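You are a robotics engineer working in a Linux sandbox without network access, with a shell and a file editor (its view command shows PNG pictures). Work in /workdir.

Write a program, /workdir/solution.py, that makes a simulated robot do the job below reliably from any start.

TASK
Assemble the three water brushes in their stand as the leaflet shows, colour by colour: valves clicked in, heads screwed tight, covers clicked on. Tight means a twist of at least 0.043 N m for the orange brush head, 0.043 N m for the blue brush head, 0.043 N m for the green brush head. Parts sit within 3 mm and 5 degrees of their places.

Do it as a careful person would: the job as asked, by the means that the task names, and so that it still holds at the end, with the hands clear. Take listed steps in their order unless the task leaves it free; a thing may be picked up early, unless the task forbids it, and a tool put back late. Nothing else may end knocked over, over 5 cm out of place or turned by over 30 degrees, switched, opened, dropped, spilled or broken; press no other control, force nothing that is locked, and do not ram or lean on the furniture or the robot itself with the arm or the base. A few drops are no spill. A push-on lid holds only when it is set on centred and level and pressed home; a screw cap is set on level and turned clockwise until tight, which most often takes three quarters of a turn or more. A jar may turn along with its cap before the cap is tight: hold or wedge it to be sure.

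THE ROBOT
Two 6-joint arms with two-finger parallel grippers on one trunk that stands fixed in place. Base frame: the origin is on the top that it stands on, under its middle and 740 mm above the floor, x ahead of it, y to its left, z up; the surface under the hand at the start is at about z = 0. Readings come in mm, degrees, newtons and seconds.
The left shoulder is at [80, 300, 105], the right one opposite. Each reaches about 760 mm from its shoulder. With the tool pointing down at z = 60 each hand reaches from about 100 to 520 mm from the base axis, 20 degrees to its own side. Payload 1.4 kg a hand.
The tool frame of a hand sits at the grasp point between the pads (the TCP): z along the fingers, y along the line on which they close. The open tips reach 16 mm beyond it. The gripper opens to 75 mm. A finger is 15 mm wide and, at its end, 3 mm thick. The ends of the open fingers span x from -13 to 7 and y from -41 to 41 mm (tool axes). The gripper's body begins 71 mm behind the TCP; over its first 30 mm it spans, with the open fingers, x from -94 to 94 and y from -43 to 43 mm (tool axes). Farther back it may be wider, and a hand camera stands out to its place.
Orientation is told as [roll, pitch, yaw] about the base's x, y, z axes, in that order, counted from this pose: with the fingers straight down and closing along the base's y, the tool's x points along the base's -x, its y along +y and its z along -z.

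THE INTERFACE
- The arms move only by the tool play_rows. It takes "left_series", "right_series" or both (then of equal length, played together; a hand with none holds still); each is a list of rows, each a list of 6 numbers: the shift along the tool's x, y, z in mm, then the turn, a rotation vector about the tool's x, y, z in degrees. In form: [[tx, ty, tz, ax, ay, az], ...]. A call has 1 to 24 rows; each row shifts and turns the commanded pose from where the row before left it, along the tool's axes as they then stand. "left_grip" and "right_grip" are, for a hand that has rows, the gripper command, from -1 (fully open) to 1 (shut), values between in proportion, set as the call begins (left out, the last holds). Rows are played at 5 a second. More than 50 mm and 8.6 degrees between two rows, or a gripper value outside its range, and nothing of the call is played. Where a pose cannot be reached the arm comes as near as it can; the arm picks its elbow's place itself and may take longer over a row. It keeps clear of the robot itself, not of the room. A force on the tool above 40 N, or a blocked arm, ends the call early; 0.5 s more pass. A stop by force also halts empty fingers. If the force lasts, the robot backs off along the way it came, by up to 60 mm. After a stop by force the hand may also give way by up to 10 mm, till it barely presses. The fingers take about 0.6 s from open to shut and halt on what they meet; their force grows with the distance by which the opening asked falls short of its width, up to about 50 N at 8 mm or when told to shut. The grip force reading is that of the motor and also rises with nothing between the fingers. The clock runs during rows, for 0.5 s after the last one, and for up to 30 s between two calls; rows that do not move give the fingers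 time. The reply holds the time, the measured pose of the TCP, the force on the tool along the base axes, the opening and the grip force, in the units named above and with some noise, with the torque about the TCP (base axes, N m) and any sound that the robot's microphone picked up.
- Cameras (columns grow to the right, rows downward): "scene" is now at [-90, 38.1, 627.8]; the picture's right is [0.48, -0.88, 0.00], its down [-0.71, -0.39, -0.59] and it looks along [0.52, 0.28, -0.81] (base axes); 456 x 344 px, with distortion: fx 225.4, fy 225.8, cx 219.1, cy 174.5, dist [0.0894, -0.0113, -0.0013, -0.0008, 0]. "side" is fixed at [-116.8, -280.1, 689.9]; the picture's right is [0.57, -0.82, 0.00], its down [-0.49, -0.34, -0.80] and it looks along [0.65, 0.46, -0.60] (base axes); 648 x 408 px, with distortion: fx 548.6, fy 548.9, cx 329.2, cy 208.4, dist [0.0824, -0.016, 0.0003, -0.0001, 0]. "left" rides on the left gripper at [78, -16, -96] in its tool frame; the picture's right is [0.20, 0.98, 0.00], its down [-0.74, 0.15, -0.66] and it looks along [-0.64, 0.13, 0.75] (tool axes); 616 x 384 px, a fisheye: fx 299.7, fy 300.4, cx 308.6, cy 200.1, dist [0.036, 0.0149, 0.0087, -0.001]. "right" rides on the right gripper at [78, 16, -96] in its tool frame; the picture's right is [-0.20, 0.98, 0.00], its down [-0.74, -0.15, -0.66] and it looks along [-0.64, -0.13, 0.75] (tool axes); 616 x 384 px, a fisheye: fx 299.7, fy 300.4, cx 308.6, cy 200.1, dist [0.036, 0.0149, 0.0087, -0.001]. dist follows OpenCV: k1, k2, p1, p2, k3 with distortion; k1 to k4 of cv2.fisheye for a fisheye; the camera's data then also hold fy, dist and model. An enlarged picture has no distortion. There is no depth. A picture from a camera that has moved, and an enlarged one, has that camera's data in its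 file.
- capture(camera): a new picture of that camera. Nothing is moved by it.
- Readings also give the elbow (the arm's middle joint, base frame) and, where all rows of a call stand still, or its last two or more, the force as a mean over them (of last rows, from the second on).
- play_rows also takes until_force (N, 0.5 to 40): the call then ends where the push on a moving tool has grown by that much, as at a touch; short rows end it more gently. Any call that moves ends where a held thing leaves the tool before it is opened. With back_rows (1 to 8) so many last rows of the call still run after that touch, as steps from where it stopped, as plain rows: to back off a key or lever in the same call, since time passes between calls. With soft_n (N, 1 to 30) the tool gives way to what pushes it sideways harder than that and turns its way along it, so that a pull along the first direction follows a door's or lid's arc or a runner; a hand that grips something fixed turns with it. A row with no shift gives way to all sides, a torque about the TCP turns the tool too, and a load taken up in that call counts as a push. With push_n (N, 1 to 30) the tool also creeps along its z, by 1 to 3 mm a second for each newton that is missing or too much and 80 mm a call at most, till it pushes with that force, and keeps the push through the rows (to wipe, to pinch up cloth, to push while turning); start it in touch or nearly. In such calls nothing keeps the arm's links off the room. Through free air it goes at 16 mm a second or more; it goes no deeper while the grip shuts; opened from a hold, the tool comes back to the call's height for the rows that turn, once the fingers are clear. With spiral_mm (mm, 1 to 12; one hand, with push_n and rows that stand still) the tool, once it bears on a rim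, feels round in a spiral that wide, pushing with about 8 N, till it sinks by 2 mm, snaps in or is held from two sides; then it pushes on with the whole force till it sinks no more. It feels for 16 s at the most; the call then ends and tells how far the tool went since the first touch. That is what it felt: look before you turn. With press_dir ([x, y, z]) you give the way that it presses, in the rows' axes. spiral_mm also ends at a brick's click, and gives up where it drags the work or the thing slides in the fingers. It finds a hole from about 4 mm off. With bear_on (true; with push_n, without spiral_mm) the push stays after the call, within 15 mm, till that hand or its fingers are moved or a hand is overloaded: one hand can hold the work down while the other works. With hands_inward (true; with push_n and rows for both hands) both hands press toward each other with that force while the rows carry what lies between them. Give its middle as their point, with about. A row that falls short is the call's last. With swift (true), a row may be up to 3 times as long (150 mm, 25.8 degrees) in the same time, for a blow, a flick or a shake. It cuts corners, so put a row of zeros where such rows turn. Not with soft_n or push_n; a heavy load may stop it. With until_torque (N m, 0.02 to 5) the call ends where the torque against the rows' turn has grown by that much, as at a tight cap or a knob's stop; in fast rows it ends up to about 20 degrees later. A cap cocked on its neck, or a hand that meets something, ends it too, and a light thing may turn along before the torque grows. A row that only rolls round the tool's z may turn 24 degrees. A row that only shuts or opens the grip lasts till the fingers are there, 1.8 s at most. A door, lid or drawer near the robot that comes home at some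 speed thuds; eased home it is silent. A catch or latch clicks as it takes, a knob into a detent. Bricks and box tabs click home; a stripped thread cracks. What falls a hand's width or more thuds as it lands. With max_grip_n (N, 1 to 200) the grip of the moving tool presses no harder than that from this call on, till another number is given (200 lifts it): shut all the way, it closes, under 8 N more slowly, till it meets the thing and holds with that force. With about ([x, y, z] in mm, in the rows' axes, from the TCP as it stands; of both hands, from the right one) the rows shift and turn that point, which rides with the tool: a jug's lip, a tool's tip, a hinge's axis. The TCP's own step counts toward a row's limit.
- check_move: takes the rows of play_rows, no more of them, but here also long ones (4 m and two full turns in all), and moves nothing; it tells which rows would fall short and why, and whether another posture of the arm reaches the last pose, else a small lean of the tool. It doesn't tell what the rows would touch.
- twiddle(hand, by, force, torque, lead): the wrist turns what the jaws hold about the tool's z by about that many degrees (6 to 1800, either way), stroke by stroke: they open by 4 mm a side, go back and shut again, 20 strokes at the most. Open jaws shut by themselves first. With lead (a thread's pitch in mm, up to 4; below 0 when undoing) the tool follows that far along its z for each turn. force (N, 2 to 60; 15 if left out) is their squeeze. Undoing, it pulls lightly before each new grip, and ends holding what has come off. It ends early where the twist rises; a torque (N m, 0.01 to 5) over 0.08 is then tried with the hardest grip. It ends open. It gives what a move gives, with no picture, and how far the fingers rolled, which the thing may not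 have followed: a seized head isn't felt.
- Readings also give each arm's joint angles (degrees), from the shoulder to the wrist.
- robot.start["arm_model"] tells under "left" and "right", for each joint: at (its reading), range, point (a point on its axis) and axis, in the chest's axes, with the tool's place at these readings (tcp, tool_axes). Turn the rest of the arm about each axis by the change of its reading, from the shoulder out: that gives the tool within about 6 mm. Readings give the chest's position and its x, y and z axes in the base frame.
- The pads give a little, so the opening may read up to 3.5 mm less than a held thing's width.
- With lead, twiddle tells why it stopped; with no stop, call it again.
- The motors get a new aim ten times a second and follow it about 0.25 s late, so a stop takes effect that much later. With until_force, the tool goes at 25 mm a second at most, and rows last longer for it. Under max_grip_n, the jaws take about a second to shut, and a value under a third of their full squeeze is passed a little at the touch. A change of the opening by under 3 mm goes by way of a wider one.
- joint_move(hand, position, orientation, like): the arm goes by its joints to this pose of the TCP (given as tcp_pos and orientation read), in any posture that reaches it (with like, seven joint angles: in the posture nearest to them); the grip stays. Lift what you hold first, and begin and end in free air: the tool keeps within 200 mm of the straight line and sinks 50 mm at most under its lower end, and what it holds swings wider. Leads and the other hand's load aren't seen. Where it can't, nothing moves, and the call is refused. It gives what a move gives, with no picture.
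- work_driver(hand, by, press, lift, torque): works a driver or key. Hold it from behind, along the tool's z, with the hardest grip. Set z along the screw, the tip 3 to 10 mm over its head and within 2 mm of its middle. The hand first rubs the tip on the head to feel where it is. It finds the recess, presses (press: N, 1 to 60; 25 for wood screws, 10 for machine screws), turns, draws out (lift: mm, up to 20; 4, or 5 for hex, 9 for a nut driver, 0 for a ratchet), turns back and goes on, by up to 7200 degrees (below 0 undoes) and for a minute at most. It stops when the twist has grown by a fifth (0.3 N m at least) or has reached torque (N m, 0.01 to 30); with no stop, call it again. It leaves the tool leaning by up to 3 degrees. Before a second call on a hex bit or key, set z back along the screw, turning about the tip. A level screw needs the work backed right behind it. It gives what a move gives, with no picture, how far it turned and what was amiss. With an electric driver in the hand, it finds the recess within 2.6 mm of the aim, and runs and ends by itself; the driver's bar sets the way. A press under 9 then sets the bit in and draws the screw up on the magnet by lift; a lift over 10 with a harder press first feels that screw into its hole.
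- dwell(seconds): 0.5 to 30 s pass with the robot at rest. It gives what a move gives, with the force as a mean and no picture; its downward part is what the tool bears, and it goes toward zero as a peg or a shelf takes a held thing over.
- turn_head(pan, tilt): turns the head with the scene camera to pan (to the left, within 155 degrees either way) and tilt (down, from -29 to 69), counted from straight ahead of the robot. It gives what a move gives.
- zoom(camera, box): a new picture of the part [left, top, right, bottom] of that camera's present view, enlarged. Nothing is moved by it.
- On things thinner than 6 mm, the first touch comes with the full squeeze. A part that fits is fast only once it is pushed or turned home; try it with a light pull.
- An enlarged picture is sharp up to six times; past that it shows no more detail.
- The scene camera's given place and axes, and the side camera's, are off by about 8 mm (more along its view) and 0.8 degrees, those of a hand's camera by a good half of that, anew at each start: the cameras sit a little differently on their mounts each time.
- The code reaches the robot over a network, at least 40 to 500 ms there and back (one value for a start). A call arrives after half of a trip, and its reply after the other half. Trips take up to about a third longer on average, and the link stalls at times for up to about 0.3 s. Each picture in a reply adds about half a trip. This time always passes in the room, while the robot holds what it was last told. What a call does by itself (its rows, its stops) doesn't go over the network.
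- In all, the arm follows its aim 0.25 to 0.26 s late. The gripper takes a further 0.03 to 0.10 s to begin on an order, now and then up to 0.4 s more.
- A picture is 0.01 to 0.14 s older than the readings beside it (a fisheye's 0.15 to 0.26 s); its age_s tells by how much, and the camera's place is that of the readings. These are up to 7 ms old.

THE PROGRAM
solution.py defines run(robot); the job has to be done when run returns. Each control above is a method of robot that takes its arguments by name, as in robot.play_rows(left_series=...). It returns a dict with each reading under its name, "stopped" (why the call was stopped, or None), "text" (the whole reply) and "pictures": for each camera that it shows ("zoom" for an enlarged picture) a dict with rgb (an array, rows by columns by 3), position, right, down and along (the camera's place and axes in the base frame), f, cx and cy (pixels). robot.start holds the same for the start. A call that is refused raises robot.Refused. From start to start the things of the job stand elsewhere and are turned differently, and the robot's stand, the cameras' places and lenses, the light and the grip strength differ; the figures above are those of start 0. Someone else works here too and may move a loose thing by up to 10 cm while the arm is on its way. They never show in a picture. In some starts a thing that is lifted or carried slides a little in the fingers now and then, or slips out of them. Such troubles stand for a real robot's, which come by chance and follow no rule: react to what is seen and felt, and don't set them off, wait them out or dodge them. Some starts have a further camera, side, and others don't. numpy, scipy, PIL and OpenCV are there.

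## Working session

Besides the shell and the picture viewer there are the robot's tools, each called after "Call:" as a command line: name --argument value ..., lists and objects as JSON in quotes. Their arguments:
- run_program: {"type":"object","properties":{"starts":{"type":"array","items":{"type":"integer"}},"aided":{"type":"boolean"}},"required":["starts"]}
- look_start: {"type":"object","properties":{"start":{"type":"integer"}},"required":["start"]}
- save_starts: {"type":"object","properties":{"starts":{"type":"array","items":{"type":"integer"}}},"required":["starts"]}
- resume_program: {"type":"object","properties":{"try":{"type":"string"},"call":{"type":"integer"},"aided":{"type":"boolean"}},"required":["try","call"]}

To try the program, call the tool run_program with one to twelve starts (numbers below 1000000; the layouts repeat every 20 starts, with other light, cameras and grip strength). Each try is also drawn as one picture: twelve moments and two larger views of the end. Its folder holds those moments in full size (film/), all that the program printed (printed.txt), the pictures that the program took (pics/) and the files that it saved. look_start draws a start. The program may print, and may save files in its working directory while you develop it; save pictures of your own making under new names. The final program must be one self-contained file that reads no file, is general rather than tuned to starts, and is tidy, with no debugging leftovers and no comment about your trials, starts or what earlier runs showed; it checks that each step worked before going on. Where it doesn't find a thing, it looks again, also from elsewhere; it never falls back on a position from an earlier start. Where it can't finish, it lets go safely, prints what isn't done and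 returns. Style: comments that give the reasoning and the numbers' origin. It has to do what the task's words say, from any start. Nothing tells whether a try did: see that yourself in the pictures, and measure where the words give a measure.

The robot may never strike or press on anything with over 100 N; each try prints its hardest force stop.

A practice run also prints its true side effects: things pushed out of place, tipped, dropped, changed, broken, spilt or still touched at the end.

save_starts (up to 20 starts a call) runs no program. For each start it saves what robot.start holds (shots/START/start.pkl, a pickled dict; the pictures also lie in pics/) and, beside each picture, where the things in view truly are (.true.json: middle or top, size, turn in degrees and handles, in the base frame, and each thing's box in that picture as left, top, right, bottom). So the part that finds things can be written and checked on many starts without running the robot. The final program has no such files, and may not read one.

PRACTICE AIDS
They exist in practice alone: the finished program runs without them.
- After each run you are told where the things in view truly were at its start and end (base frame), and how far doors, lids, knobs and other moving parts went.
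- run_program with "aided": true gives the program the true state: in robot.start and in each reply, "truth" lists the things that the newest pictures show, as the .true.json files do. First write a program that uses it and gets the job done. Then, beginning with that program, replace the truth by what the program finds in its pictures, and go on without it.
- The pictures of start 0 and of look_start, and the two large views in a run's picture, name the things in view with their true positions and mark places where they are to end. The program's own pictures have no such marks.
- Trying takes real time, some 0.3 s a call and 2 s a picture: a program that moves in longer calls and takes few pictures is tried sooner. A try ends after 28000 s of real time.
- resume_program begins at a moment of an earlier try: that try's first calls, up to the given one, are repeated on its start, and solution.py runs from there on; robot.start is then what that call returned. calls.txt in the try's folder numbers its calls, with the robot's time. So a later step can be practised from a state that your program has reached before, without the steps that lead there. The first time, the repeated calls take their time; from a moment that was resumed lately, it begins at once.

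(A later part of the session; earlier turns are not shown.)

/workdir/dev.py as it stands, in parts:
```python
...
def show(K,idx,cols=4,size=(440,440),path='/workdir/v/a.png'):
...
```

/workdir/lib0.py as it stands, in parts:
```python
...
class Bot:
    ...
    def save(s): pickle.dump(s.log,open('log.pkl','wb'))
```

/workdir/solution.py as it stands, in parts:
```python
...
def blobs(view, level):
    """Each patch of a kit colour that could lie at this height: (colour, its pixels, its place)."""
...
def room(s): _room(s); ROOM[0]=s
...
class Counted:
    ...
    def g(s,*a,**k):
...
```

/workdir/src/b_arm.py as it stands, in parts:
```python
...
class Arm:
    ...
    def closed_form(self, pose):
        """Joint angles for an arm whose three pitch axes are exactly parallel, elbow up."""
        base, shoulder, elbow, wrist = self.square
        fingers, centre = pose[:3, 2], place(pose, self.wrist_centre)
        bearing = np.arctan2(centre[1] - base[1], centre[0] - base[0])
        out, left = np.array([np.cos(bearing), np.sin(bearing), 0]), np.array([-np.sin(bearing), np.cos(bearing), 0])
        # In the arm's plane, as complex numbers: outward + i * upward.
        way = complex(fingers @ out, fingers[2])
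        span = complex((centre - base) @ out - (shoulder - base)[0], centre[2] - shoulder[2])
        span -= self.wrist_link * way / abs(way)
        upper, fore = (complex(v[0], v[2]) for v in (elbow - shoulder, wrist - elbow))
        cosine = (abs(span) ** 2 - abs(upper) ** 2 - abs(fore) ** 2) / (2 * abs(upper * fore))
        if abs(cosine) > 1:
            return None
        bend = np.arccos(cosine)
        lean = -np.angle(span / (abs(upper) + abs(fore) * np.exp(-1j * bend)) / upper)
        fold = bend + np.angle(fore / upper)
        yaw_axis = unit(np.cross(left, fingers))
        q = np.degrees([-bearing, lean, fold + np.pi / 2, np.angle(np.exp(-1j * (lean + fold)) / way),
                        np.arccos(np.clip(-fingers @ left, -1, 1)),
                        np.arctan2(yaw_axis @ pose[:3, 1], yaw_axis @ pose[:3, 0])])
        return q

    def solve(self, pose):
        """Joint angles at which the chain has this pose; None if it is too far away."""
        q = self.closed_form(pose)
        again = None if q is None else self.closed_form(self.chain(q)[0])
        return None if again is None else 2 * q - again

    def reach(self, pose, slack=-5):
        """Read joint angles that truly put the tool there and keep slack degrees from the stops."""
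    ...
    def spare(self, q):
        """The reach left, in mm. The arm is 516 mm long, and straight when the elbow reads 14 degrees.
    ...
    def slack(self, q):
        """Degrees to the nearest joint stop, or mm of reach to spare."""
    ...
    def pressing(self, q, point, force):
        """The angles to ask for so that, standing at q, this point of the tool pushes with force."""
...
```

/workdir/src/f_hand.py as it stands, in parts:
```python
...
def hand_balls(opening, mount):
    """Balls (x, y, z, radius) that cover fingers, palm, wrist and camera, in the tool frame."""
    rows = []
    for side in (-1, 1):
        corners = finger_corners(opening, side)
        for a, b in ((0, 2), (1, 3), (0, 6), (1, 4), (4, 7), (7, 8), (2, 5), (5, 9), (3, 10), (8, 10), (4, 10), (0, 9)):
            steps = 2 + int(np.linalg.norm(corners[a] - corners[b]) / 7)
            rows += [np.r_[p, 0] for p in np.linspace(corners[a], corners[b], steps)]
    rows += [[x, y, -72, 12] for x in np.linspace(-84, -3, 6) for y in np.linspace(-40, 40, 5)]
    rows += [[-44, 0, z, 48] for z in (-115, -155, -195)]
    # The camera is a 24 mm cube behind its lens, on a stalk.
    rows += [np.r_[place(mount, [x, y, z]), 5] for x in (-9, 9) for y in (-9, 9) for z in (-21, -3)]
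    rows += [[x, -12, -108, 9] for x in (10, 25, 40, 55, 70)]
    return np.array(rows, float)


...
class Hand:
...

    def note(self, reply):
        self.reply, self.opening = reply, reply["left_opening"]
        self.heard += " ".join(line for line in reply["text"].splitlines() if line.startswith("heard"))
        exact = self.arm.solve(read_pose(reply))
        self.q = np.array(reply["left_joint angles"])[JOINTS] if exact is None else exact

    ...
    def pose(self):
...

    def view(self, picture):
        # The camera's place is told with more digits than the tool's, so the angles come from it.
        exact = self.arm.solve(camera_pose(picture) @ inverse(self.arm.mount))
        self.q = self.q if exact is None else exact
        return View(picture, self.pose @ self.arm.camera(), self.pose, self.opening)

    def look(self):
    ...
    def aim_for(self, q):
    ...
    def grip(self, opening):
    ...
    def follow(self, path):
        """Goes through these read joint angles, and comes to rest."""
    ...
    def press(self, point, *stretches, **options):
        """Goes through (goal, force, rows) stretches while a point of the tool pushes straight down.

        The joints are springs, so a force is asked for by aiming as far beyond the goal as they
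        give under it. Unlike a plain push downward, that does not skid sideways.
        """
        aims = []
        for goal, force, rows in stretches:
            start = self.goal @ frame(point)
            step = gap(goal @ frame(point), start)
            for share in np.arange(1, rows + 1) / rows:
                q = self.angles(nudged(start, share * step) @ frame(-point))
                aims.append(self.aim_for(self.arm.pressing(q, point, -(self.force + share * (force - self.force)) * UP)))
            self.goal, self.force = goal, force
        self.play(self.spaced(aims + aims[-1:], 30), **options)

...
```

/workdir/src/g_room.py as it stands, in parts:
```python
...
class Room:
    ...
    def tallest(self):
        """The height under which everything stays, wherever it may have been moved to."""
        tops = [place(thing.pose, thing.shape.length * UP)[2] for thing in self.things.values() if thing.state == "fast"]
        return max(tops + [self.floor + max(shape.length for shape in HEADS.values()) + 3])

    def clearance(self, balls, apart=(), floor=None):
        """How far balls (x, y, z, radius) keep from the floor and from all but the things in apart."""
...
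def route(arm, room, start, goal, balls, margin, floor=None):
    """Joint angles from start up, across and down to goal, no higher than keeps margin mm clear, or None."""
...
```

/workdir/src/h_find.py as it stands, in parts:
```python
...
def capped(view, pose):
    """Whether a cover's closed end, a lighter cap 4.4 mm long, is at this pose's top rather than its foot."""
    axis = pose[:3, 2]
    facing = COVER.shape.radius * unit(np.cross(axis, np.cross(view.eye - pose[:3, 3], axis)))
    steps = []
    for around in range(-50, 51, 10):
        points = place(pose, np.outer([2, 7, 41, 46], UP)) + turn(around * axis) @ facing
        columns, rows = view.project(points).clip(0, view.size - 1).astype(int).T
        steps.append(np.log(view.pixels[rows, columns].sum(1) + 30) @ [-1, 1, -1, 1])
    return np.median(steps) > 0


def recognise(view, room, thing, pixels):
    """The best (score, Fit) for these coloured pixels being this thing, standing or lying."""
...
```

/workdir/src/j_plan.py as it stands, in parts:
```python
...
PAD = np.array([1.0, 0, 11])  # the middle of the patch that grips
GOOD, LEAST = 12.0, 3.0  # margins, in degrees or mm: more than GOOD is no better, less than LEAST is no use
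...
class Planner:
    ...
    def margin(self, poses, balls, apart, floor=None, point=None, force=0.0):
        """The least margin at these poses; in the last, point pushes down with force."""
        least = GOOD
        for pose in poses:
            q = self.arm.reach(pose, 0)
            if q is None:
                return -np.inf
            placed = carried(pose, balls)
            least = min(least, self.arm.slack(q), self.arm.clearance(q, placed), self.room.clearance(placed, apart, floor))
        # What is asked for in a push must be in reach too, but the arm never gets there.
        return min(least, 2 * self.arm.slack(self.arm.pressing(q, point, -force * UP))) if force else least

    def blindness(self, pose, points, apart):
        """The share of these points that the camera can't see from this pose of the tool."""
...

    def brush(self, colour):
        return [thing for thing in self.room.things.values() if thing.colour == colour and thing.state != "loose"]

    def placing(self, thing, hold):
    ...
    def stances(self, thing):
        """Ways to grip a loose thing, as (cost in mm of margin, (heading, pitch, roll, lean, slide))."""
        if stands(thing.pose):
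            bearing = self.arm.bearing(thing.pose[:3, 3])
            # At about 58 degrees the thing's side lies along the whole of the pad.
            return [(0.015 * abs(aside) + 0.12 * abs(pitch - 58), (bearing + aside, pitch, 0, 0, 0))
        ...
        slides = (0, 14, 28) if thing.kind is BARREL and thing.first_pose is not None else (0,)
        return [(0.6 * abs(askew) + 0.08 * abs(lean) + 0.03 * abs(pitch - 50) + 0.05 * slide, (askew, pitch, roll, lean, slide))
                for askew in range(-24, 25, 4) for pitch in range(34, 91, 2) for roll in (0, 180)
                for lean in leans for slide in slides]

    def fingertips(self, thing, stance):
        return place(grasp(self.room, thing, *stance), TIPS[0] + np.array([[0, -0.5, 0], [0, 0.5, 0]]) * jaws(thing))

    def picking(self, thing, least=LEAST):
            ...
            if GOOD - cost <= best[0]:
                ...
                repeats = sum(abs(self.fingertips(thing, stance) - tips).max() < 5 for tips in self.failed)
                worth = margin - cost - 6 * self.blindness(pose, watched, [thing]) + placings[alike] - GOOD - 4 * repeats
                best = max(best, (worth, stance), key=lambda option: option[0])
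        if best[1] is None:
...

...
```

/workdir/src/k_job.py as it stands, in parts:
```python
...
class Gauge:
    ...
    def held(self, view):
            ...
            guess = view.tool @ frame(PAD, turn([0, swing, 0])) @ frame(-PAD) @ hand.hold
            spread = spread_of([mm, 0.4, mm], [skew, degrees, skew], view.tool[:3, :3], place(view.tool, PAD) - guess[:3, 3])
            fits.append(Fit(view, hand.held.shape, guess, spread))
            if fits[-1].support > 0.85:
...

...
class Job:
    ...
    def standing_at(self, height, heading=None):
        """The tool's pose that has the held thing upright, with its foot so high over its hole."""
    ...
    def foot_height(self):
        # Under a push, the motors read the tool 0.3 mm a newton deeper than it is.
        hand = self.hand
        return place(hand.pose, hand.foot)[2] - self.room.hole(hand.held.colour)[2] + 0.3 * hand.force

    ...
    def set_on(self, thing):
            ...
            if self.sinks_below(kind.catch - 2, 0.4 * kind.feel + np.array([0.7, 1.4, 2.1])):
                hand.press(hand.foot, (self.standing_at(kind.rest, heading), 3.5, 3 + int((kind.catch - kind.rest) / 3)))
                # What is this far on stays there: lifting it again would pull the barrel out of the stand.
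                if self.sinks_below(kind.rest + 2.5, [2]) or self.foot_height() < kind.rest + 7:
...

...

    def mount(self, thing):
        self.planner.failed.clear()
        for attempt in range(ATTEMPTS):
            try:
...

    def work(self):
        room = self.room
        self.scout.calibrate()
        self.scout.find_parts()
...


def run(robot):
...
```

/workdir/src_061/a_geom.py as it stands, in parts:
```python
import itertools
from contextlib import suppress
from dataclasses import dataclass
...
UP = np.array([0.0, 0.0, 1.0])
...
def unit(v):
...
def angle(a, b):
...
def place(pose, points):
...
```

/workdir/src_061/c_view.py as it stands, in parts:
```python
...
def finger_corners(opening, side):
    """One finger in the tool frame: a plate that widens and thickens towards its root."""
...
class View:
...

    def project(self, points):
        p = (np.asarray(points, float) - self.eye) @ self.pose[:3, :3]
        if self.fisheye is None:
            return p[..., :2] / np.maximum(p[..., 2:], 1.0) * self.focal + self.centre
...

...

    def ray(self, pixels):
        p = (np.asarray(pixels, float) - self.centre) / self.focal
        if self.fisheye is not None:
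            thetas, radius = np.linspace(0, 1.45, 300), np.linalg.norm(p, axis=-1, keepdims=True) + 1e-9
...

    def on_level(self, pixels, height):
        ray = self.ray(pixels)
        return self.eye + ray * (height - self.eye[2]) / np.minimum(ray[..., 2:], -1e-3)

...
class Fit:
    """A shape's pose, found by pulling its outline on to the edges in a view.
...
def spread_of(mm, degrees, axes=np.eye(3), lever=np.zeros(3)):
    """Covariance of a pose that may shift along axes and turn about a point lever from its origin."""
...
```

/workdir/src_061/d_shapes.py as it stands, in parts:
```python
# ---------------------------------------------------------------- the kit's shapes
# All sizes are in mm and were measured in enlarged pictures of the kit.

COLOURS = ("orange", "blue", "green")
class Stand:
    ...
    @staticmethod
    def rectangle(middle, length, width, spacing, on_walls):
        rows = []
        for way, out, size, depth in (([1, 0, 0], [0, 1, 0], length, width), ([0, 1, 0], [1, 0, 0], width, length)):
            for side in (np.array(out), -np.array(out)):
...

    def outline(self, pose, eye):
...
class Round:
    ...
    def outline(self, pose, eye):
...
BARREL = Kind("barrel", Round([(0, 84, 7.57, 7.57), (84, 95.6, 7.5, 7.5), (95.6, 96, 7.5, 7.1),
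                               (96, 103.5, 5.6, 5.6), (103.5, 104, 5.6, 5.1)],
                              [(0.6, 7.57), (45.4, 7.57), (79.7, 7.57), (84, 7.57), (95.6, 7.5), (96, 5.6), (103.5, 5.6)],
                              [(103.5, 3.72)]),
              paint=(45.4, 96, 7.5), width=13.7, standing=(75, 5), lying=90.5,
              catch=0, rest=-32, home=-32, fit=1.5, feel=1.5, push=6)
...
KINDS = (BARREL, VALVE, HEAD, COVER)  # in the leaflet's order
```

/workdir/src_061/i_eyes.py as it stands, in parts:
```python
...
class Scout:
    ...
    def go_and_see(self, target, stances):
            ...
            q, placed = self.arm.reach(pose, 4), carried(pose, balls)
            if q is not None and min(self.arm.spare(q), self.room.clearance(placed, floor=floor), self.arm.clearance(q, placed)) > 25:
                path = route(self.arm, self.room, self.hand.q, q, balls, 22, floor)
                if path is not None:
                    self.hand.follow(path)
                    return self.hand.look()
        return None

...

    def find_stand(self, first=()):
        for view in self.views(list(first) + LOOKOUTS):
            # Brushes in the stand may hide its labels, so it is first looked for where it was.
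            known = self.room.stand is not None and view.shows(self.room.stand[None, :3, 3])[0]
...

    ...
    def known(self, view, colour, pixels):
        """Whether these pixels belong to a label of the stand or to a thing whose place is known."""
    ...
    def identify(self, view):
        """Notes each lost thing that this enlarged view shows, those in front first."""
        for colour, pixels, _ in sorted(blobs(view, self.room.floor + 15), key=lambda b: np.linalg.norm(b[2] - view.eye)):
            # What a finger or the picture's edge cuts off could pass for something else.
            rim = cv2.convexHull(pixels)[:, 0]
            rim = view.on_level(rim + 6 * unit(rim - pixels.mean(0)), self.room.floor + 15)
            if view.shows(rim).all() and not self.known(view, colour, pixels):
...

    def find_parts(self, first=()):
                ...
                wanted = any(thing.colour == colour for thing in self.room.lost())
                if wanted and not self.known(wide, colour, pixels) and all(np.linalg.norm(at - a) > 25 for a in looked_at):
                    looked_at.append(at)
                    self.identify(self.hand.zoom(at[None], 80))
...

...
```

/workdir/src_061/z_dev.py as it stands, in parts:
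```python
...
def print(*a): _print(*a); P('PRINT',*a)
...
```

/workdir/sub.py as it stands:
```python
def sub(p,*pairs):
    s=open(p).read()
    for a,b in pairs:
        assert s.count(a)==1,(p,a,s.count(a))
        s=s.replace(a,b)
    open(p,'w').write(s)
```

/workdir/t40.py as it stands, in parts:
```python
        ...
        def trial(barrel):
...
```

```bash
cd /workdir; ls v | head -80; ls runs/002 runs/002/pics | head -60; cat layouts.txt | head -30
```

```text
a.png
all_left.png
all_scene.png
all_side.png
b.png
--- 0 ['scene', 'right', 'left', 'side'] [28.6, 53.7] [397.9, 296.1, 112.4] [398.9, -296.8, 118.7] [-0.0, 0.1, 105.1] [-90.   38.1 627.8] (344, 456, 3) (384, 616, 3)
    blue brush barrel [721.0, 129.0, 22.0] [15.0, 15.0, 104.0] 90.0 90 
    green brush barrel [721.0, 249.0, 22.0] [15.0, 15.0, 104.0] 90.0 90 
    orange brush barrel [721.0, 189.0, 22.0] [15.0, 15.0, 104.0] 90.0 90 
    brush project board [485.0, 160.0, 12.0] [680.0, 320.0, 23.0] 180.0 0 
    blue bristle cover [205.0, 130.0, 33.0] [17.0, 17.0, 48.0] 180.0 0 
    green bristle cover [205.0, 250.0, 33.0] [17.0, 17.0, 48.0] 180.0 0 
    orange bristle cover [205.0, 190.0, 33.0] [17.0, 17.0, 48.0] 180.0 0 
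    blue brush head [270.0, 190.0, 40.0] [16.0, 16.0, 62.0] 180.0 0 
    green brush head [270.0, 130.0, 42.0] [16.0, 16.0, 65.0] 180.0 0 
    orange brush head [270.0, 250.0, 39.0] [16.0, 16.0, 59.0] 180.0 0 
    water brush leaflet [538.0, -149.0, 133.0] [420.0, 193.0, 265.0] 178.0 0 
    water brush stand [485.0, 180.0, 29.0] [200.0, 70.0, 40.0] 180.0 0 
    blue brush valve [335.0, 250.0, 22.0] [11.0, 11.0, 24.0] 180.0 0 
    green brush valve [335.0, 190.0, 22.0] [11.0, 11.0, 24.0] 180.0 0 
    orange brush valve [335.0, 130.0, 22.0] [11.0, 11.0, 24.0] 180.0 0 
--- 1 ['scene', 'right', 'left', 'side'] [21.3, 45.6] [399.1, 296.1, 108.7] [398.1, -296.8, 126.8] [-0.0, -0.1, 104.9] [-77.9  32.  639.6] (344, 456, 3) (384, 616, 3)
    blue brush barrel [721.0, 129.0, 22.0] [15.0, 15.0, 104.0] 90.0 90 
    green brush barrel [721.0, 249.0, 22.0] [15.0, 15.0, 104.0] 90.0 90 
    orange brush barrel [721.0, 189.0, 22.0] [15.0, 15.0, 104.0] 90.0 90 
    brush project board [485.0, 160.0, 12.0] [680.0, 320.0, 23.0] 180.0 0 
    blue bristle cover [205.0, 130.0, 33.0] [17.0, 17.0, 48.0] 180.0 0 
    green bristle cover [205.0, 250.0, 33.0] [17.0, 17.0, 48.0] 180.0 0 
    orange bristle cover [205.0, 190.0, 33.0] [17.0, 17.0, 48.0] 180.0 0 
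    blue brush head [270.0, 190.0, 40.0] [16.0, 16.0, 62.0] 180.0 0 
    green brush head [270.0, 130.0, 42.0] [16.0, 16.0, 65.0] 180.0 0 
    orange brush head [270.0, 250.0, 39.0] [16.0, 16.0, 59.0] 180.0 0 
    water brush leaflet [531.0, -145.0, 133.0] [420.0, 193.0, 265.0] -177.0 0 
    water brush stand [485.0, 180.0, 29.0] [200.0, 70.0, 40.0] 180.0 0 
    blue brush valve [335.0, 250.0, 22.0] [11.0, 11.0, 24.0] 180.0 0 ls: cannot access 'runs/002': No such file or directory
ls: cannot access 'runs/002/pics': No such file or directory
```

View /workdir/start0/pics/000_side.png

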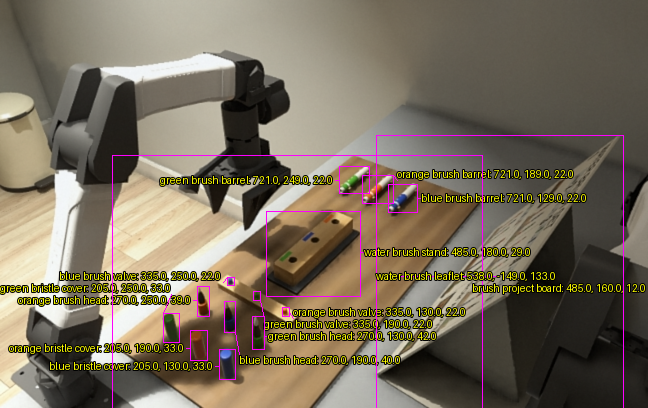

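```bash
cd /workdir; ls runs | head -70 | tr '\n' ' '; echo; for d in $(ls runs | head -4); do echo $d; ls runs/$d/pics 2>/dev/null | grep png | head -30 | tr '\n' ' '; echo; done; cat e1.py | head -40
```

```text
002_start1 003_start0 004_start0 005_start0 006_start0 007_start0 008_start0 009_start0 009_start1 009_start16 009_start9 010_start0 010_start9 011_start0 012_start1 012_start9 013_start1 014_start0 015_start0 015_start1 016_start0 016_start1 017_start0 018_start0 019_start0 020_start0 021_start0 022_start0 023_start0 023_start1 023_start2 024_start0 025_start0 026_start0 027_start0 028_start0 029_start0 030_start0 031_start0 032_start0 033_start0 034_start0 035_start0 036_start0 037_start0 038_start0 039_start0 040_start0 040_start14 040_start16 040_start3 041_start0 042_start0 043_start0 044_start0 045_start1 045_start10 045_start2 045_start3 045_start4 045_start5 045_start6 045_start7 045_start8 045_start9 046_start1 047_start2 047_start3 047_start4 047_start5 
002_start1
000_left.png 000_right.png 000_scene.png 000_side.png 
003_start0
000_left.png 000_right.png 000_scene.png 000_side.png 001_zoom.png 002_zoom.png 003_zoom.png 004_zoom.png 005_zoom.png 
004_start0
000_left.png 000_right.png 000_scene.png 000_side.png 010_left.png 011_zoom.png 012_zoom.png 013_zoom.png 
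005_start0
000_left.png 000_right.png 000_scene.png 000_side.png 003_left.png 004_zoom.png 005_zoom.png 006_zoom.png 
CORNER=np.array([7.,0,16])
def travel(hand,room,pose,extra=None,apart=()):
    q=hand.arm.reach(pose,1)
    if q is None: raise Trouble('unreachable')
    pts=hand.points() if extra is None else np.vstack([hand.points(),extra])
    hand.follow(route(hand.arm,room,hand.q,q,pts,apart))
def barrel_grasp(t,yaw,pitch):
    ax=-t.pose[:3,2]; R=tool_axes(np.degrees(np.arctan2(ax[1],ax[0]))+yaw,pitch)
    return frame(place(t.pose,[0,0,98.5])-7*UP-R@CORNER,R)
def see_lying(hand,room,t,reach=6):
    v=hand.zoom(place(t.pose,[[0,0,104],[0,0,0]]),14)
    f=Fit(v,BARREL,t.pose,spread_of([3,3,1.5],[.4,.4,2],lever=t.pose[:3,2]*90),room.hiding([t]))
    keep(v,f'lying {f.support:.2f}',items=[('BARREL',f.pose)]); P('lying',f.support,gap(f.pose,t.pose),place(f.pose,[0,0,91.5])); t.pose=f.pose
def pick_barrel(hand,room,t):
    arm=hand.arm; best=None
    for yaw in sorted(range(-30,31,2),key=abs):
        for pitch in range(50,33,-1):
            G=barrel_grasp(t,yaw,pitch); H=shifted(G,[0,0,27]); qs=[arm.reach(x,3) for x in (G,H)]
            if all(q is not None and q[2]>27 for q in qs):
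                c=room.clearance(carried(G,hand.points(30)),[t])
                if c>3: best=(yaw,pitch,c)
                break
        if best: break
    P('plan',best); yaw,pitch,_=best
    hand.grip(28)
    travel(hand,room,shifted(barrel_grasp(t,yaw,pitch),[0,0,27])); see_lying(hand,room,t)
    hand.arrive(shifted(barrel_grasp(t,yaw,pitch),[0,0,12]),CORNER,(1.5,2)); see_lying(hand,room,t,3)
    P('arrived',hand.arrive(barrel_grasp(t,yaw,pitch),CORNER,(1,1))); see_lying(hand,room,t,3)
    hand.grip(0,10 if yaw else 200); keep(hand.zoom(place(t.pose,[[0,0,104],[0,0,0]]),14),'shut')
    if hand.opening>17: raise Trouble('posts')
    hand.slide(shifted(hand.pose,[-3,0,18]),4); hand.grip(0); hand.slide(shifted(hand.pose,[-15,0,15]))
    R=tool_axes(0,pitch); hold=along(CORNER+R.T@[98.5,0,7],R.T@[-1,0,0]); return hold
def see_held(hand,room,t,hold,v=None,reach=3):
    T=hand.pose; pose=T@hold
    v=v or hand.zoom(place(pose,[[0,0,0],[0,0,t.shape.length]]),14); T=v.tool; pose=T@hold
    f=Fit(v,t.shape,pose,spread_of([1.5,.4,1.5],[1,4,1],T[:3,:3],place(T,CORNER)-pose[:3,3]))
    new=inverse(T)@f.pose; P('held',f.support,gap(new,hold),np.sqrt(np.diag(f.spread))); return new,v,f
def over(room,k,hold,h,R):
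    a=R@hold[:3,2]; w=np.cross(a,UP); R=turn(unit(w)*angle(a,UP))@R
    return frame(place(room.stand,Stand.HOLES[k])+h*UP-R@hold[:3,3],R)
```

```bash
cd /workdir; python3 -c "
from PIL import Image
import glob
fs=sorted(glob.glob('runs/003_start0/pics/00[1-5]_zoom.png'))+sorted(glob.glob('runs/004_start0/pics/01*_zoom.png'))
ims=[Image.open(f).convert('RGB') for f in fs]
print([(f,i.size) for f,i in zip(fs,ims)])
W=Image.new('RGB',(1600,800))
for k,i in enumerate(ims[:8]):
    i.thumbnail((400,400)); W.paste(i,((k%4)*400,(k//4)*400))
W.save('v/b.png')
"
```

```text
[('runs/003_start0/pics/001_zoom.png', (456, 347)), ('runs/003_start0/pics/002_zoom.png', (648, 411)), ('runs/003_start0/pics/003_zoom.png', (648, 411)), ('runs/003_start0/pics/004_zoom.png', (648, 411)), ('runs/003_start0/pics/005_zoom.png', (616, 616)), ('runs/004_start0/pics/011_zoom.png', (616, 616)), ('runs/004_start0/pics/012_zoom.png', (616, 616)), ('runs/004_start0/pics/013_zoom.png', (648, 411))]
```

View /workdir/v/b.png

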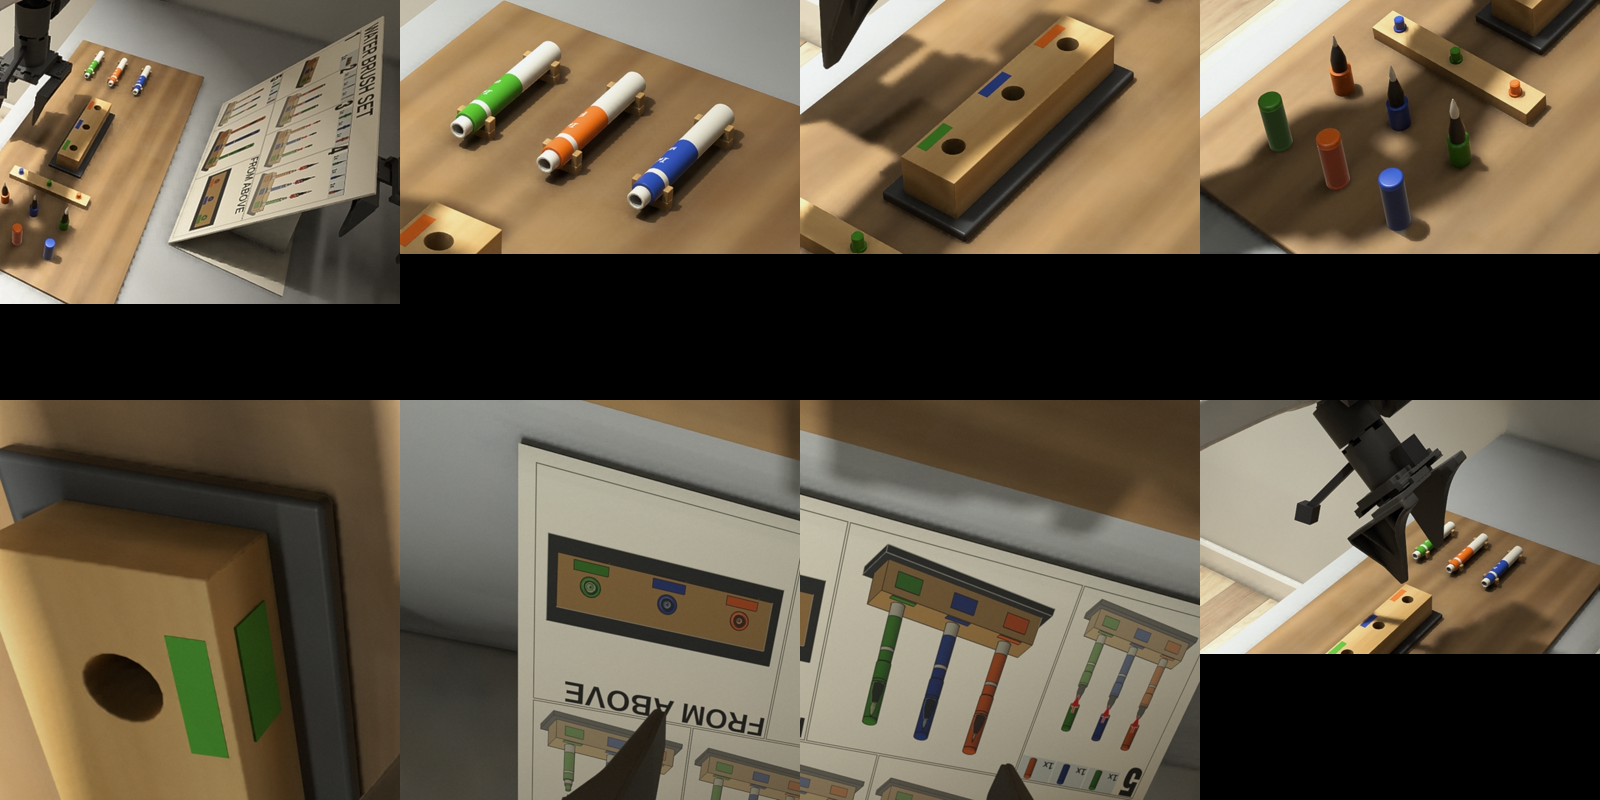

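```bash
cd /workdir; cp -r src src_066; python3 - <<'E'
from sub import sub
sub('src/h_find.py',("    return np.median(steps) > 0\n","    return np.median(steps) > 0.1  # the cap is lighter than the wall by a fifth or more\n"))
E
awk 'length>120{print FILENAME":"FNR": "length}' src/[a-y]_*.py; python3 -m pyflakes --version; python3 -m pycodestyle --version; python3 --version; grep -l CRASH runs/*/printed.txt; cat src/[a-y]_*.py > /tmp/all.py; python3 - <<'E'
import ast,re,collections
src=open('/tmp/all.py').read(); t=ast.parse(src)
defs=set()
for n in ast.walk(t):
    if isinstance(n,(ast.FunctionDef,ast.ClassDef)): defs.add(n.name)
    elif isinstance(n,ast.Name) and isinstance(n.ctx,ast.Store): defs.add(n.id)
    elif isinstance(n,ast.Attribute) and isinstance(n.ctx,ast.Store): defs.add(n.attr)
    elif isinstance(n,ast.alias): defs.add(n.asname or n.name)
    elif isinstance(n,ast.arg): defs.add(n.arg)
loads=collections.Counter()
for n in ast.walk(t):
    if isinstance(n,ast.Name) and isinstance(n.ctx,ast.Load): loads[n.id]+=1
    elif isinstance(n,ast.Attribute) and isinstance(n.ctx,ast.Load): loads[n.attr]+=1
print('never loaded',sorted(d for d in defs if not loads[d]))
for f in ast.walk(t):
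    if isinstance(f,ast.FunctionDef):
        st={n.id for n in ast.walk(f) if isinstance(n,ast.Name) and isinstance(n.ctx,ast.Store)}|{a.arg for a in f.args.args}
        ld={n.id for n in ast.walk(f) if isinstance(n,ast.Name) and isinstance(n.ctx,ast.Load)}
        u=st-ld-{'_','self'}
        if u: print(f.name,u)
print('no doc',[f.name for f in ast.walk(t) if isinstance(f,ast.FunctionDef) and not ast.get_docstring(f) and f.end_lineno-f.lineno>3])
E
```

```text
src/d_shapes.py:143: 122
src/f_hand.py:191: 121
src/g_room.py:46: 121
src/i_eyes.py:27: 134
src/i_eyes.py:87: 122
src/i_eyes.py:104: 123
src/j_plan.py:82: 123
src/j_plan.py:124: 128
src/j_plan.py:147: 121
src/k_job.py:40: 125
src/k_job.py:236: 121
Python 3.13.15
never loaded ['_', '__init__', '__str__']
outline {'eye'}
no doc ['run', '__init__', '__init__', 'project', 'ray', '__init__', '__init__', 'rectangle', '__init__', 'outline', '__init__', 'misses', '__init__', 'note', 'view', 'angles', 'find_stand', '__init__', 'mount', 'work', 'hidden']
python3.13: No module named pyflakes
python3.13: No module named pycodestyle
```

```bash
cd /workdir; python3 - <<'E'
from sub import sub
sub('src/a_geom.py',("import itertools\n",'''"""Assembles the three water brushes in their stand, in the leaflet's order: barrels, valves, heads, covers.

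The parts fit to a mm or two, while the arm's readings are off by several mm and degrees. So the
program works by the left hand's camera, and the left arm does all of it:

1. It finds the stand by its coloured labels and calibrates the arm on views all round it.
2. It finds the twelve parts by colour and outline.
3. It grips each part by close sight, sees how it sits in the fingers, lines it up with its place,
   and feels it over the rim.
4. It presses barrels, valves and covers home and screws heads tight. A part counts as fast only
   once it is seen to be down; a head must also be felt to be tight.

After any trouble the hand backs off, looks again and tries again. Lengths are in mm, angles in
degrees, forces in N; a pose is a 4 by 4 matrix in the base frame unless it says otherwise.
"""

import itertools
'''))
sub('src/b_arm.py',
("""        q = np.degrees([-bearing, lean, fold + np.pi / 2, np.angle(np.exp(-1j * (lean + fold)) / way),
                        np.arccos(np.clip(-fingers @ left, -1, 1)),
                        np.arctan2(yaw_axis @ pose[:3, 1], yaw_axis @ pose[:3, 0])])
        return q
""","""        return np.degrees([-bearing, lean, fold + np.pi / 2, np.angle(np.exp(-1j * (lean + fold)) / way),
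                           np.arccos(np.clip(-fingers @ left, -1, 1)),
                           np.arctan2(yaw_axis @ pose[:3, 1], yaw_axis @ pose[:3, 0])])
"""),
("""        \"\"\"Joint angles at which the chain has this pose; None if it is too far away.\"\"\"
        q = self.closed_form(pose)
""","""        \"\"\"Joint angles at which the chain has this pose; None if it is too far away.

        The closed form errs alike for poses close together, so solving once more shows its error.
        \"\"\"
        q = self.closed_form(pose)
"""))
sub('src/c_view.py',
("    def project(self, points):\n","    def project(self, points):\n        \"\"\"The pixels at which these points show.\"\"\"\n"),
("    def ray(self, pixels):\n","    def ray(self, pixels):\n        \"\"\"The ways in which these pixels look.\"\"\"\n"),
("    def on_level(self, pixels, height):\n","    def on_level(self, pixels, height):\n        \"\"\"Where these pixels' sight lines come down to this height.\"\"\"\n"))
sub('src/d_shapes.py',
("# All sizes are in mm and were measured in enlarged pictures of the kit.\n",
 "# All sizes are in mm and were measured in enlarged pictures of the kit. A shape's outline(pose, eye)\n# gives points on its edges, the edges' ways there, and which of the points the eye can see.\n"),
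("    def rectangle(middle, length, width, spacing, on_walls):\n","    def rectangle(middle, length, width, spacing, on_walls):\n        \"\"\"Rows of (point, way of the edge, normal of the face that it is seen on) round a level rectangle.\"\"\"\n"),
("""                              [(0.6, 7.57), (45.4, 7.57), (79.7, 7.57), (84, 7.57), (95.6, 7.5), (96, 5.6), (103.5, 5.6)],
                              [(103.5, 3.72)]),
""","""                              [(0.6, 7.57), (45.4, 7.57), (79.7, 7.57), (84, 7.57), (95.6, 7.5), (96, 5.6),
                               (103.5, 5.6)], mouths=[(103.5, 3.72)]),
"""))
sub('src/f_hand.py',
("""                aims.append(self.aim_for(self.arm.pressing(q, point, -(self.force + share * (force - self.force)) * UP)))
""","""                push = self.force + share * (force - self.force)
                aims.append(self.aim_for(self.arm.pressing(q, point, -push * UP)))
"""),
("    def note(self, reply):\n","    def note(self, reply):\n        \"\"\"Takes in a reply. The joint angles come from the tool's pose, which is told more finely than they are.\"\"\"\n"),
("    def view(self, picture):\n        # The camera's place is told with more digits than the tool's, so the angles come from it.\n",
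 "    def view(self, picture):\n        \"\"\"The camera's place is told with still more digits than the tool's, so here the angles come from it.\"\"\"\n"),
("""    rows = []
    for side in (-1, 1):
        corners = finger_corners(opening, side)
        for a, b in ((0, 2), (1, 3), (0, 6), (1, 4), (4, 7), (7, 8), (2, 5), (5, 9), (3, 10), (8, 10), (4, 10), (0, 9)):
""","""    rows = []
    edges = (0, 2), (1, 3), (0, 6), (1, 4), (4, 7), (7, 8), (2, 5), (5, 9), (3, 10), (8, 10), (4, 10), (0, 9)
    for side in (-1, 1):
        corners = finger_corners(opening, side)
        for a, b in edges:
"""))
sub('src/g_room.py',
("""        tops = [place(thing.pose, thing.shape.length * UP)[2] for thing in self.things.values() if thing.state == "fast"]
""","""        tops = [thing.pose[2, 3] + thing.shape.length for thing in self.things.values() if thing.state == "fast"]
"""))
sub('src/i_eyes.py',
("""            if q is not None and min(self.arm.spare(q), self.room.clearance(placed, floor=floor), self.arm.clearance(q, placed)) > 25:
                path = route(self.arm, self.room, self.hand.q, q, balls, 22, floor)
                if path is not None:
                    self.hand.follow(path)
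                    return self.hand.look()
""","""            if q is None or self.arm.spare(q) <= 25:
                continue
            if min(self.room.clearance(placed, floor=floor), self.arm.clearance(q, placed)) > 25:
                path = route(self.arm, self.room, self.hand.q, q, balls, 22, floor)
                if path is not None:
                    self.hand.follow(path)
                    return self.hand.look()
"""),
("    def find_stand(self, first=()):\n","    def find_stand(self, first=()):\n        \"\"\"Looks for the stand, first at these places, and gives the view that shows it and its Fit.\"\"\"\n"),
("""        for colour, pixels, _ in sorted(blobs(view, self.room.floor + 15), key=lambda b: np.linalg.norm(b[2] - view.eye)):
""","""        level = self.room.floor + 15
        for colour, pixels, _ in sorted(blobs(view, level), key=lambda blob: np.linalg.norm(blob[2] - view.eye)):
"""),
("rim + 6 * unit(rim - pixels.mean(0)), self.room.floor + 15)","rim + 6 * unit(rim - pixels.mean(0)), level)"),
("""                if wanted and not self.known(wide, colour, pixels) and all(np.linalg.norm(at - a) > 25 for a in looked_at):
""","""                new = all(np.linalg.norm(at - other) > 25 for other in looked_at)
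                if wanted and new and not self.known(wide, colour, pixels):
"""))
sub('src/j_plan.py',
("""            least = min(least, self.arm.slack(q), self.arm.clearance(q, placed), self.room.clearance(placed, apart, floor))
""","""            least = min(least, self.arm.slack(q), self.arm.clearance(q, placed),
                        self.room.clearance(placed, apart, floor))
"""),
("""        return [(0.6 * abs(askew) + 0.08 * abs(lean) + 0.03 * abs(pitch - 50) + 0.05 * slide, (askew, pitch, roll, lean, slide))
""","""        return [(0.6 * abs(askew) + 0.08 * abs(lean) + 0.03 * abs(pitch - 50) + 0.05 * slide,
                 (askew, pitch, roll, lean, slide))
"""),
("""                worth = margin - cost - 6 * self.blindness(pose, watched, [thing]) + placings[alike] - GOOD - 4 * repeats
""","""                blind = self.blindness(pose, watched, [thing])
                worth = margin - cost - 6 * blind - 4 * repeats + placings[alike] - GOOD
"""),
("    def brush(self, colour):\n","    def brush(self, colour):\n        \"\"\"The parts of this colour that are in the stand or on their way there.\"\"\"\n"),
("    def fingertips(self, thing, stance):\n","    def fingertips(self, thing, stance):\n        \"\"\"Where the open fingers' lower corners go for this grip.\"\"\"\n"))
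sub('src/k_job.py',
("""            spread = spread_of([mm, 0.4, mm], [skew, degrees, skew], view.tool[:3, :3], place(view.tool, PAD) - guess[:3, 3])
""","""            lever = place(view.tool, PAD) - guess[:3, 3]
            spread = spread_of([mm, 0.4, mm], [skew, degrees, skew], view.tool[:3, :3], lever)
"""),
("""                hand.press(hand.foot, (self.standing_at(kind.rest, heading), 3.5, 3 + int((kind.catch - kind.rest) / 3)))
""","""                rows = 3 + int((kind.catch - kind.rest) / 3)
                hand.press(hand.foot, (self.standing_at(kind.rest, heading), 3.5, rows))
"""),
("""        # Under a push, the motors read the tool 0.3 mm a newton deeper than it is.
""","""        \"\"\"The held thing's foot above the stand. Under a push the motors read it 0.3 mm a newton too deep.\"\"\"
"""),
("    def mount(self, thing):\n","    def mount(self, thing):\n        \"\"\"Tries to get one part fast, and leaves it alone if that fails again and again.\"\"\"\n"),
("    def work(self):\n","    def work(self):\n        \"\"\"The leaflet's steps in their order. No part goes on a brush whose part below isn't fast.\"\"\"\n"))
E
awk 'length>120{print FILENAME":"FNR": "length}' src/[a-y]_*.py; cat > mkfinal.sh <<'E'
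#!/bin/bash
cat /workdir/src/[a-y]_*.py | sed -e :a -e '/^\n*$/{$d;N;ba' -e '}' > /workdir/solution.py
E
chmod +x mkfinal.sh; ./mkfinal.sh; python3 -c "
import runpy; g=runpy.run_path('solution.py'); print(len(g), g['run'])"; wc solution.py; tail -5 solution.py; grep -n -i -E "trial|start [0-9]|\brun[s ]|debug|TODO|earlier" solution.py
```

```text
105 <function run at 0x7f41fa2fade0>
 1843 12692 97629 solution.py
        job.work()
    except (Trouble, robot.Refused) as trouble:
        print(trouble)
    undone = [str(thing) for thing in job.room.things.values() if thing.state != "fast"]
    print("Not done: " + ", ".join(undone) if undone else "All three brushes are assembled.")
355:        """How well edges of the picture run through these pixels across these normals, from 0 to 1."""
1249:                trials = [(*recognise(view, self.room, self.room.things[colour, kind], pixels), kind) for kind in KINDS]
1251:                score, fit, kind = max(trials, key=lambda trial: trial[0] * (1.3 if trial[2] is BARREL else 1))
1353:        self.failed = []  # where the fingertips were to go in earlier grips on the thing in hand
1444:            run = []
1449:                run = run + [heading] if free and self.arm.spare(self.arm.reach(pose)) > 20 else []
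1563:LIGHT = 8.0   # N: with this push on it, a barrel stays put in its hole while its head runs down the thread
1831:                if all(room.things[colour, earlier].state == "fast" for earlier in KINDS[:stage]):
```

```bash
cd /workdir; python3 - <<'E'
from sub import sub
sub('src/i_eyes.py',
("""                trials = [(*recognise(view, self.room, self.room.things[colour, kind], pixels), kind) for kind in KINDS]
""","""                fits = [(*recognise(view, self.room, self.room.things[colour, kind], pixels), kind) for kind in KINDS]
"""),
("max(trials, key=lambda trial: trial[0] * (1.3 if trial[2] is BARREL else 1))","max(fits, key=lambda option: option[0] * (1.3 if option[2] is BARREL else 1))"))
sub('src/j_plan.py',
("            run = []\n","            stroke = []\n"),
("""                run = run + [heading] if free and self.arm.spare(self.arm.reach(pose)) > 20 else []
                if run:
                    best = max(best, (run[0] - run[-1] + 0.1 * pitch, (pitch, run[0], run[-1])))
""","""                stroke = stroke + [heading] if free and self.arm.spare(self.arm.reach(pose)) > 20 else []
                if stroke:
                    best = max(best, (stroke[0] - stroke[-1] + 0.1 * pitch, (pitch, stroke[0], stroke[-1])))
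"""),
("where the fingertips were to go in earlier grips on the thing in hand","where the fingertips went in the grips so far on the thing being worked on"))
E
./mk.sh
```

```text
(no output)
```

Call:
run_program --starts '[11,12,13]' --aided true

```text
start 11: the program ran to its end; ended at 1563 s after 676 calls; force stops 0; side effects: none; picture: runs/067_start11/film.png
truly, at the start (base frame, mm): orange brush barrel middle [721.0, 189.0, 22.0], turned 90.0 degrees; blue brush barrel middle [721.0, 129.0, 22.0], turned 90.0 degrees; green brush barrel middle [721.0, 249.0, 22.0], turned 90.0 degrees; orange brush valve middle [335.0, 130.0, 22.0], turned 180.0 degrees; orange brush head middle [270.0, 250.0, 39.0], turned 180.0 degrees; orange bristle cover middle [205.0, 190.0, 33.0], turned 180.0 degrees; blue brush valve middle [335.0, 250.0, 22.0], turned 180.0 degrees; blue brush head middle [270.0, 190.0, 40.0], turned 180.0 degrees; blue bristle cover middle [205.0, 130.0, 33.0], turned 180.0 degrees; green brush valve middle [335.0, 190.0, 22.0], turned 180.0 degrees; green brush head middle [270.0, 130.0, 42.0], turned 180.0 degrees; green bristle cover middle [205.0, 250.0, 33.0], turned 180.0 degrees; water brush stand middle [485.0, 180.0, 29.0], turned 180.0 degrees; water brush leaflet middle [468.0, -137.0, 133.0], turned 176.0 degrees; brush project board middle [485.0, 160.0, 12.0], turned 180.0 degrees
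truly, at the end (base frame, mm): orange brush barrel middle [550.0, 180.0, 69.0], turned 150.0 degrees; blue brush barrel middle [485.0, 180.0, 69.0], turned -50.0 degrees; green brush barrel middle [421.0, 180.0, 69.0], turned -99.0 degrees; orange brush valve middle [550.0, 180.0, 121.0], turned -29.0 degrees; orange brush head middle [550.0, 180.0, 143.0], turned -68.0 degrees; orange bristle cover middle [550.0, 180.0, 161.0], turned -125.0 degrees; blue brush head middle [485.0, 180.0, 144.0], turned -147.0 degrees; blue bristle cover middle [485.0, 180.0, 161.0], turned -166.0 degrees; green brush head middle [420.0, 180.0, 146.0], turned -179.0 degrees; green bristle cover middle [420.0, 180.0, 161.0], turned 140.0 degrees; water brush leaflet middle [468.0, -137.0, 133.0], turned 176.0 degrees; water brush stand middle [485.0, 180.0, 29.0], turned 180.0 degrees; brush project board middle [485.0, 160.0, 12.0], turned 180.0 degrees
All three brushes are assembled.

start 12: the program ran to its end; ended at 1672 s after 718 calls; force stops 0; side effects: none; picture: runs/067_start12/film.png
truly, at the start (base frame, mm): orange brush barrel middle [721.0, 189.0, 22.0], turned 90.0 degrees; blue brush barrel middle [721.0, 129.0, 22.0], turned 90.0 degrees; green brush barrel middle [721.0, 249.0, 22.0], turned 90.0 degrees; orange brush valve middle [335.0, 130.0, 22.0], turned 180.0 degrees; orange brush head middle [270.0, 250.0, 39.0], turned 180.0 degrees; orange bristle cover middle [205.0, 190.0, 33.0], turned 180.0 degrees; blue brush valve middle [335.0, 250.0, 22.0], turned 180.0 degrees; blue brush head middle [270.0, 190.0, 40.0], turned 180.0 degrees; blue bristle cover middle [205.0, 130.0, 33.0], turned 180.0 degrees; green brush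 valve middle [335.0, 190.0, 22.0], turned 180.0 degrees; green brush head middle [270.0, 130.0, 42.0], turned 180.0 degrees; green bristle cover middle [205.0, 250.0, 33.0], turned 180.0 degrees; water brush stand middle [485.0, 180.0, 29.0], turned 180.0 degrees; brush project board middle [485.0, 160.0, 12.0], turned 180.0 degrees; water brush leaflet middle [536.0, -128.0, 133.0], turned -179.0 degrees
truly, at the end (base frame, mm): orange brush barrel middle [550.0, 180.0, 69.0], turned 19.0 degrees; blue brush barrel middle [485.0, 180.0, 69.0], turned -5.0 degrees; green brush barrel middle [420.0, 180.0, 69.0], turned -47.0 degrees; orange brush valve middle [550.0, 180.0, 121.0], turned -74.0 degrees; orange brush head middle [550.0, 180.0, 143.0], turned -83.0 degrees; orange bristle cover middle [550.0, 180.0, 161.0], turned -127.0 degrees; blue brush valve middle [485.0, 180.0, 121.0], turned -91.0 degrees; blue brush head middle [485.0, 180.0, 144.0], turned -84.0 degrees; blue bristle cover middle [485.0, 180.0, 161.0], turned -136.0 degrees; green brush valve middle [420.0, 180.0, 121.0], turned -153.0 degrees; green brush head middle [420.0, 180.0, 146.0], turned -136.0 degrees; green bristle cover middle [420.0, 180.0, 161.0], turned 143.0 degrees; water brush leaflet middle [536.0, -128.0, 133.0], turned -179.0 degrees; water brush stand middle [485.0, 180.0, 29.0], turned 180.0 degrees; brush project board middle [485.0, 160.0, 12.0], turned 180.0 degrees
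blue barrel: the arm stopped (stopped in row 8 (left hand): the held thing left the tool; the commanded pose is now the measured one)
All three brushes are assembled.

start 13: the program ran to its end; ended at 1620 s after 655 calls; force stops 0; side effects: none; picture: runs/067_start13/film.png
truly, at the start (base frame, mm): orange brush barrel middle [721.0, 189.0, 22.0], turned 90.0 degrees; blue brush barrel middle [721.0, 129.0, 22.0], turned 90.0 degrees; green brush barrel middle [721.0, 249.0, 22.0], turned 90.0 degrees; orange brush valve middle [335.0, 130.0, 22.0], turned 180.0 degrees; orange brush head middle [270.0, 250.0, 39.0], turned 180.0 degrees; orange bristle cover middle [205.0, 190.0, 33.0], turned 180.0 degrees; blue brush valve middle [335.0, 250.0, 22.0], turned 180.0 degrees; blue brush head middle [270.0, 190.0, 40.0], turned 180.0 degrees; blue bristle cover middle [205.0, 130.0, 33.0], turned 180.0 degrees; green brush valve middle [335.0, 190.0, 22.0], turned 180.0 degrees; green brush head middle [270.0, 130.0, 42.0], turned 180.0 degrees; green bristle cover middle [205.0, 250.0, 33.0], turned 180.0 degrees; water brush stand middle [485.0, 180.0, 29.0], turned 180.0 degrees; water brush leaflet middle [447.0, -142.0, 133.0], turned -180.0 degrees; brush project board middle [485.0, 160.0, 12.0], turned 180.0 degrees
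truly, at the end (base frame, mm): orange brush barrel middle [551.0, 179.0, 69.0], turned 170.0 degrees; blue brush barrel middle [485.0, 180.0, 69.0], turned -52.0 degrees; green brush barrel middle [420.0, 180.0, 69.0], turned 27.0 degrees; orange brush valve middle [551.0, 179.0, 121.0], turned -25.0 degrees; orange brush head middle [551.0, 179.0, 143.0], turned -70.0 degrees; orange bristle cover middle [551.0, 179.0, 161.0], turned -123.0 degrees; blue brush head middle [485.0, 180.0, 144.0], turned -148.0 degrees; blue bristle cover middle [485.0, 180.0, 161.0], turned -167.0 degrees; green brush valve middle [420.0, 180.0, 121.0], turned -75.0 degrees; green brush head middle [420.0, 180.0, 146.0], turned -60.0 degrees; green bristle cover middle [420.0, 180.0, 161.0], turned 152.0 degrees; water brush leaflet middle [447.0, -142.0, 133.0], turned -180.0 degrees; water brush stand middle [485.0, 180.0, 29.0], turned 180.0 degrees; brush project board middle [485.0, 160.0, 12.0], turned 180.0 degrees
All three brushes are assembled.
```

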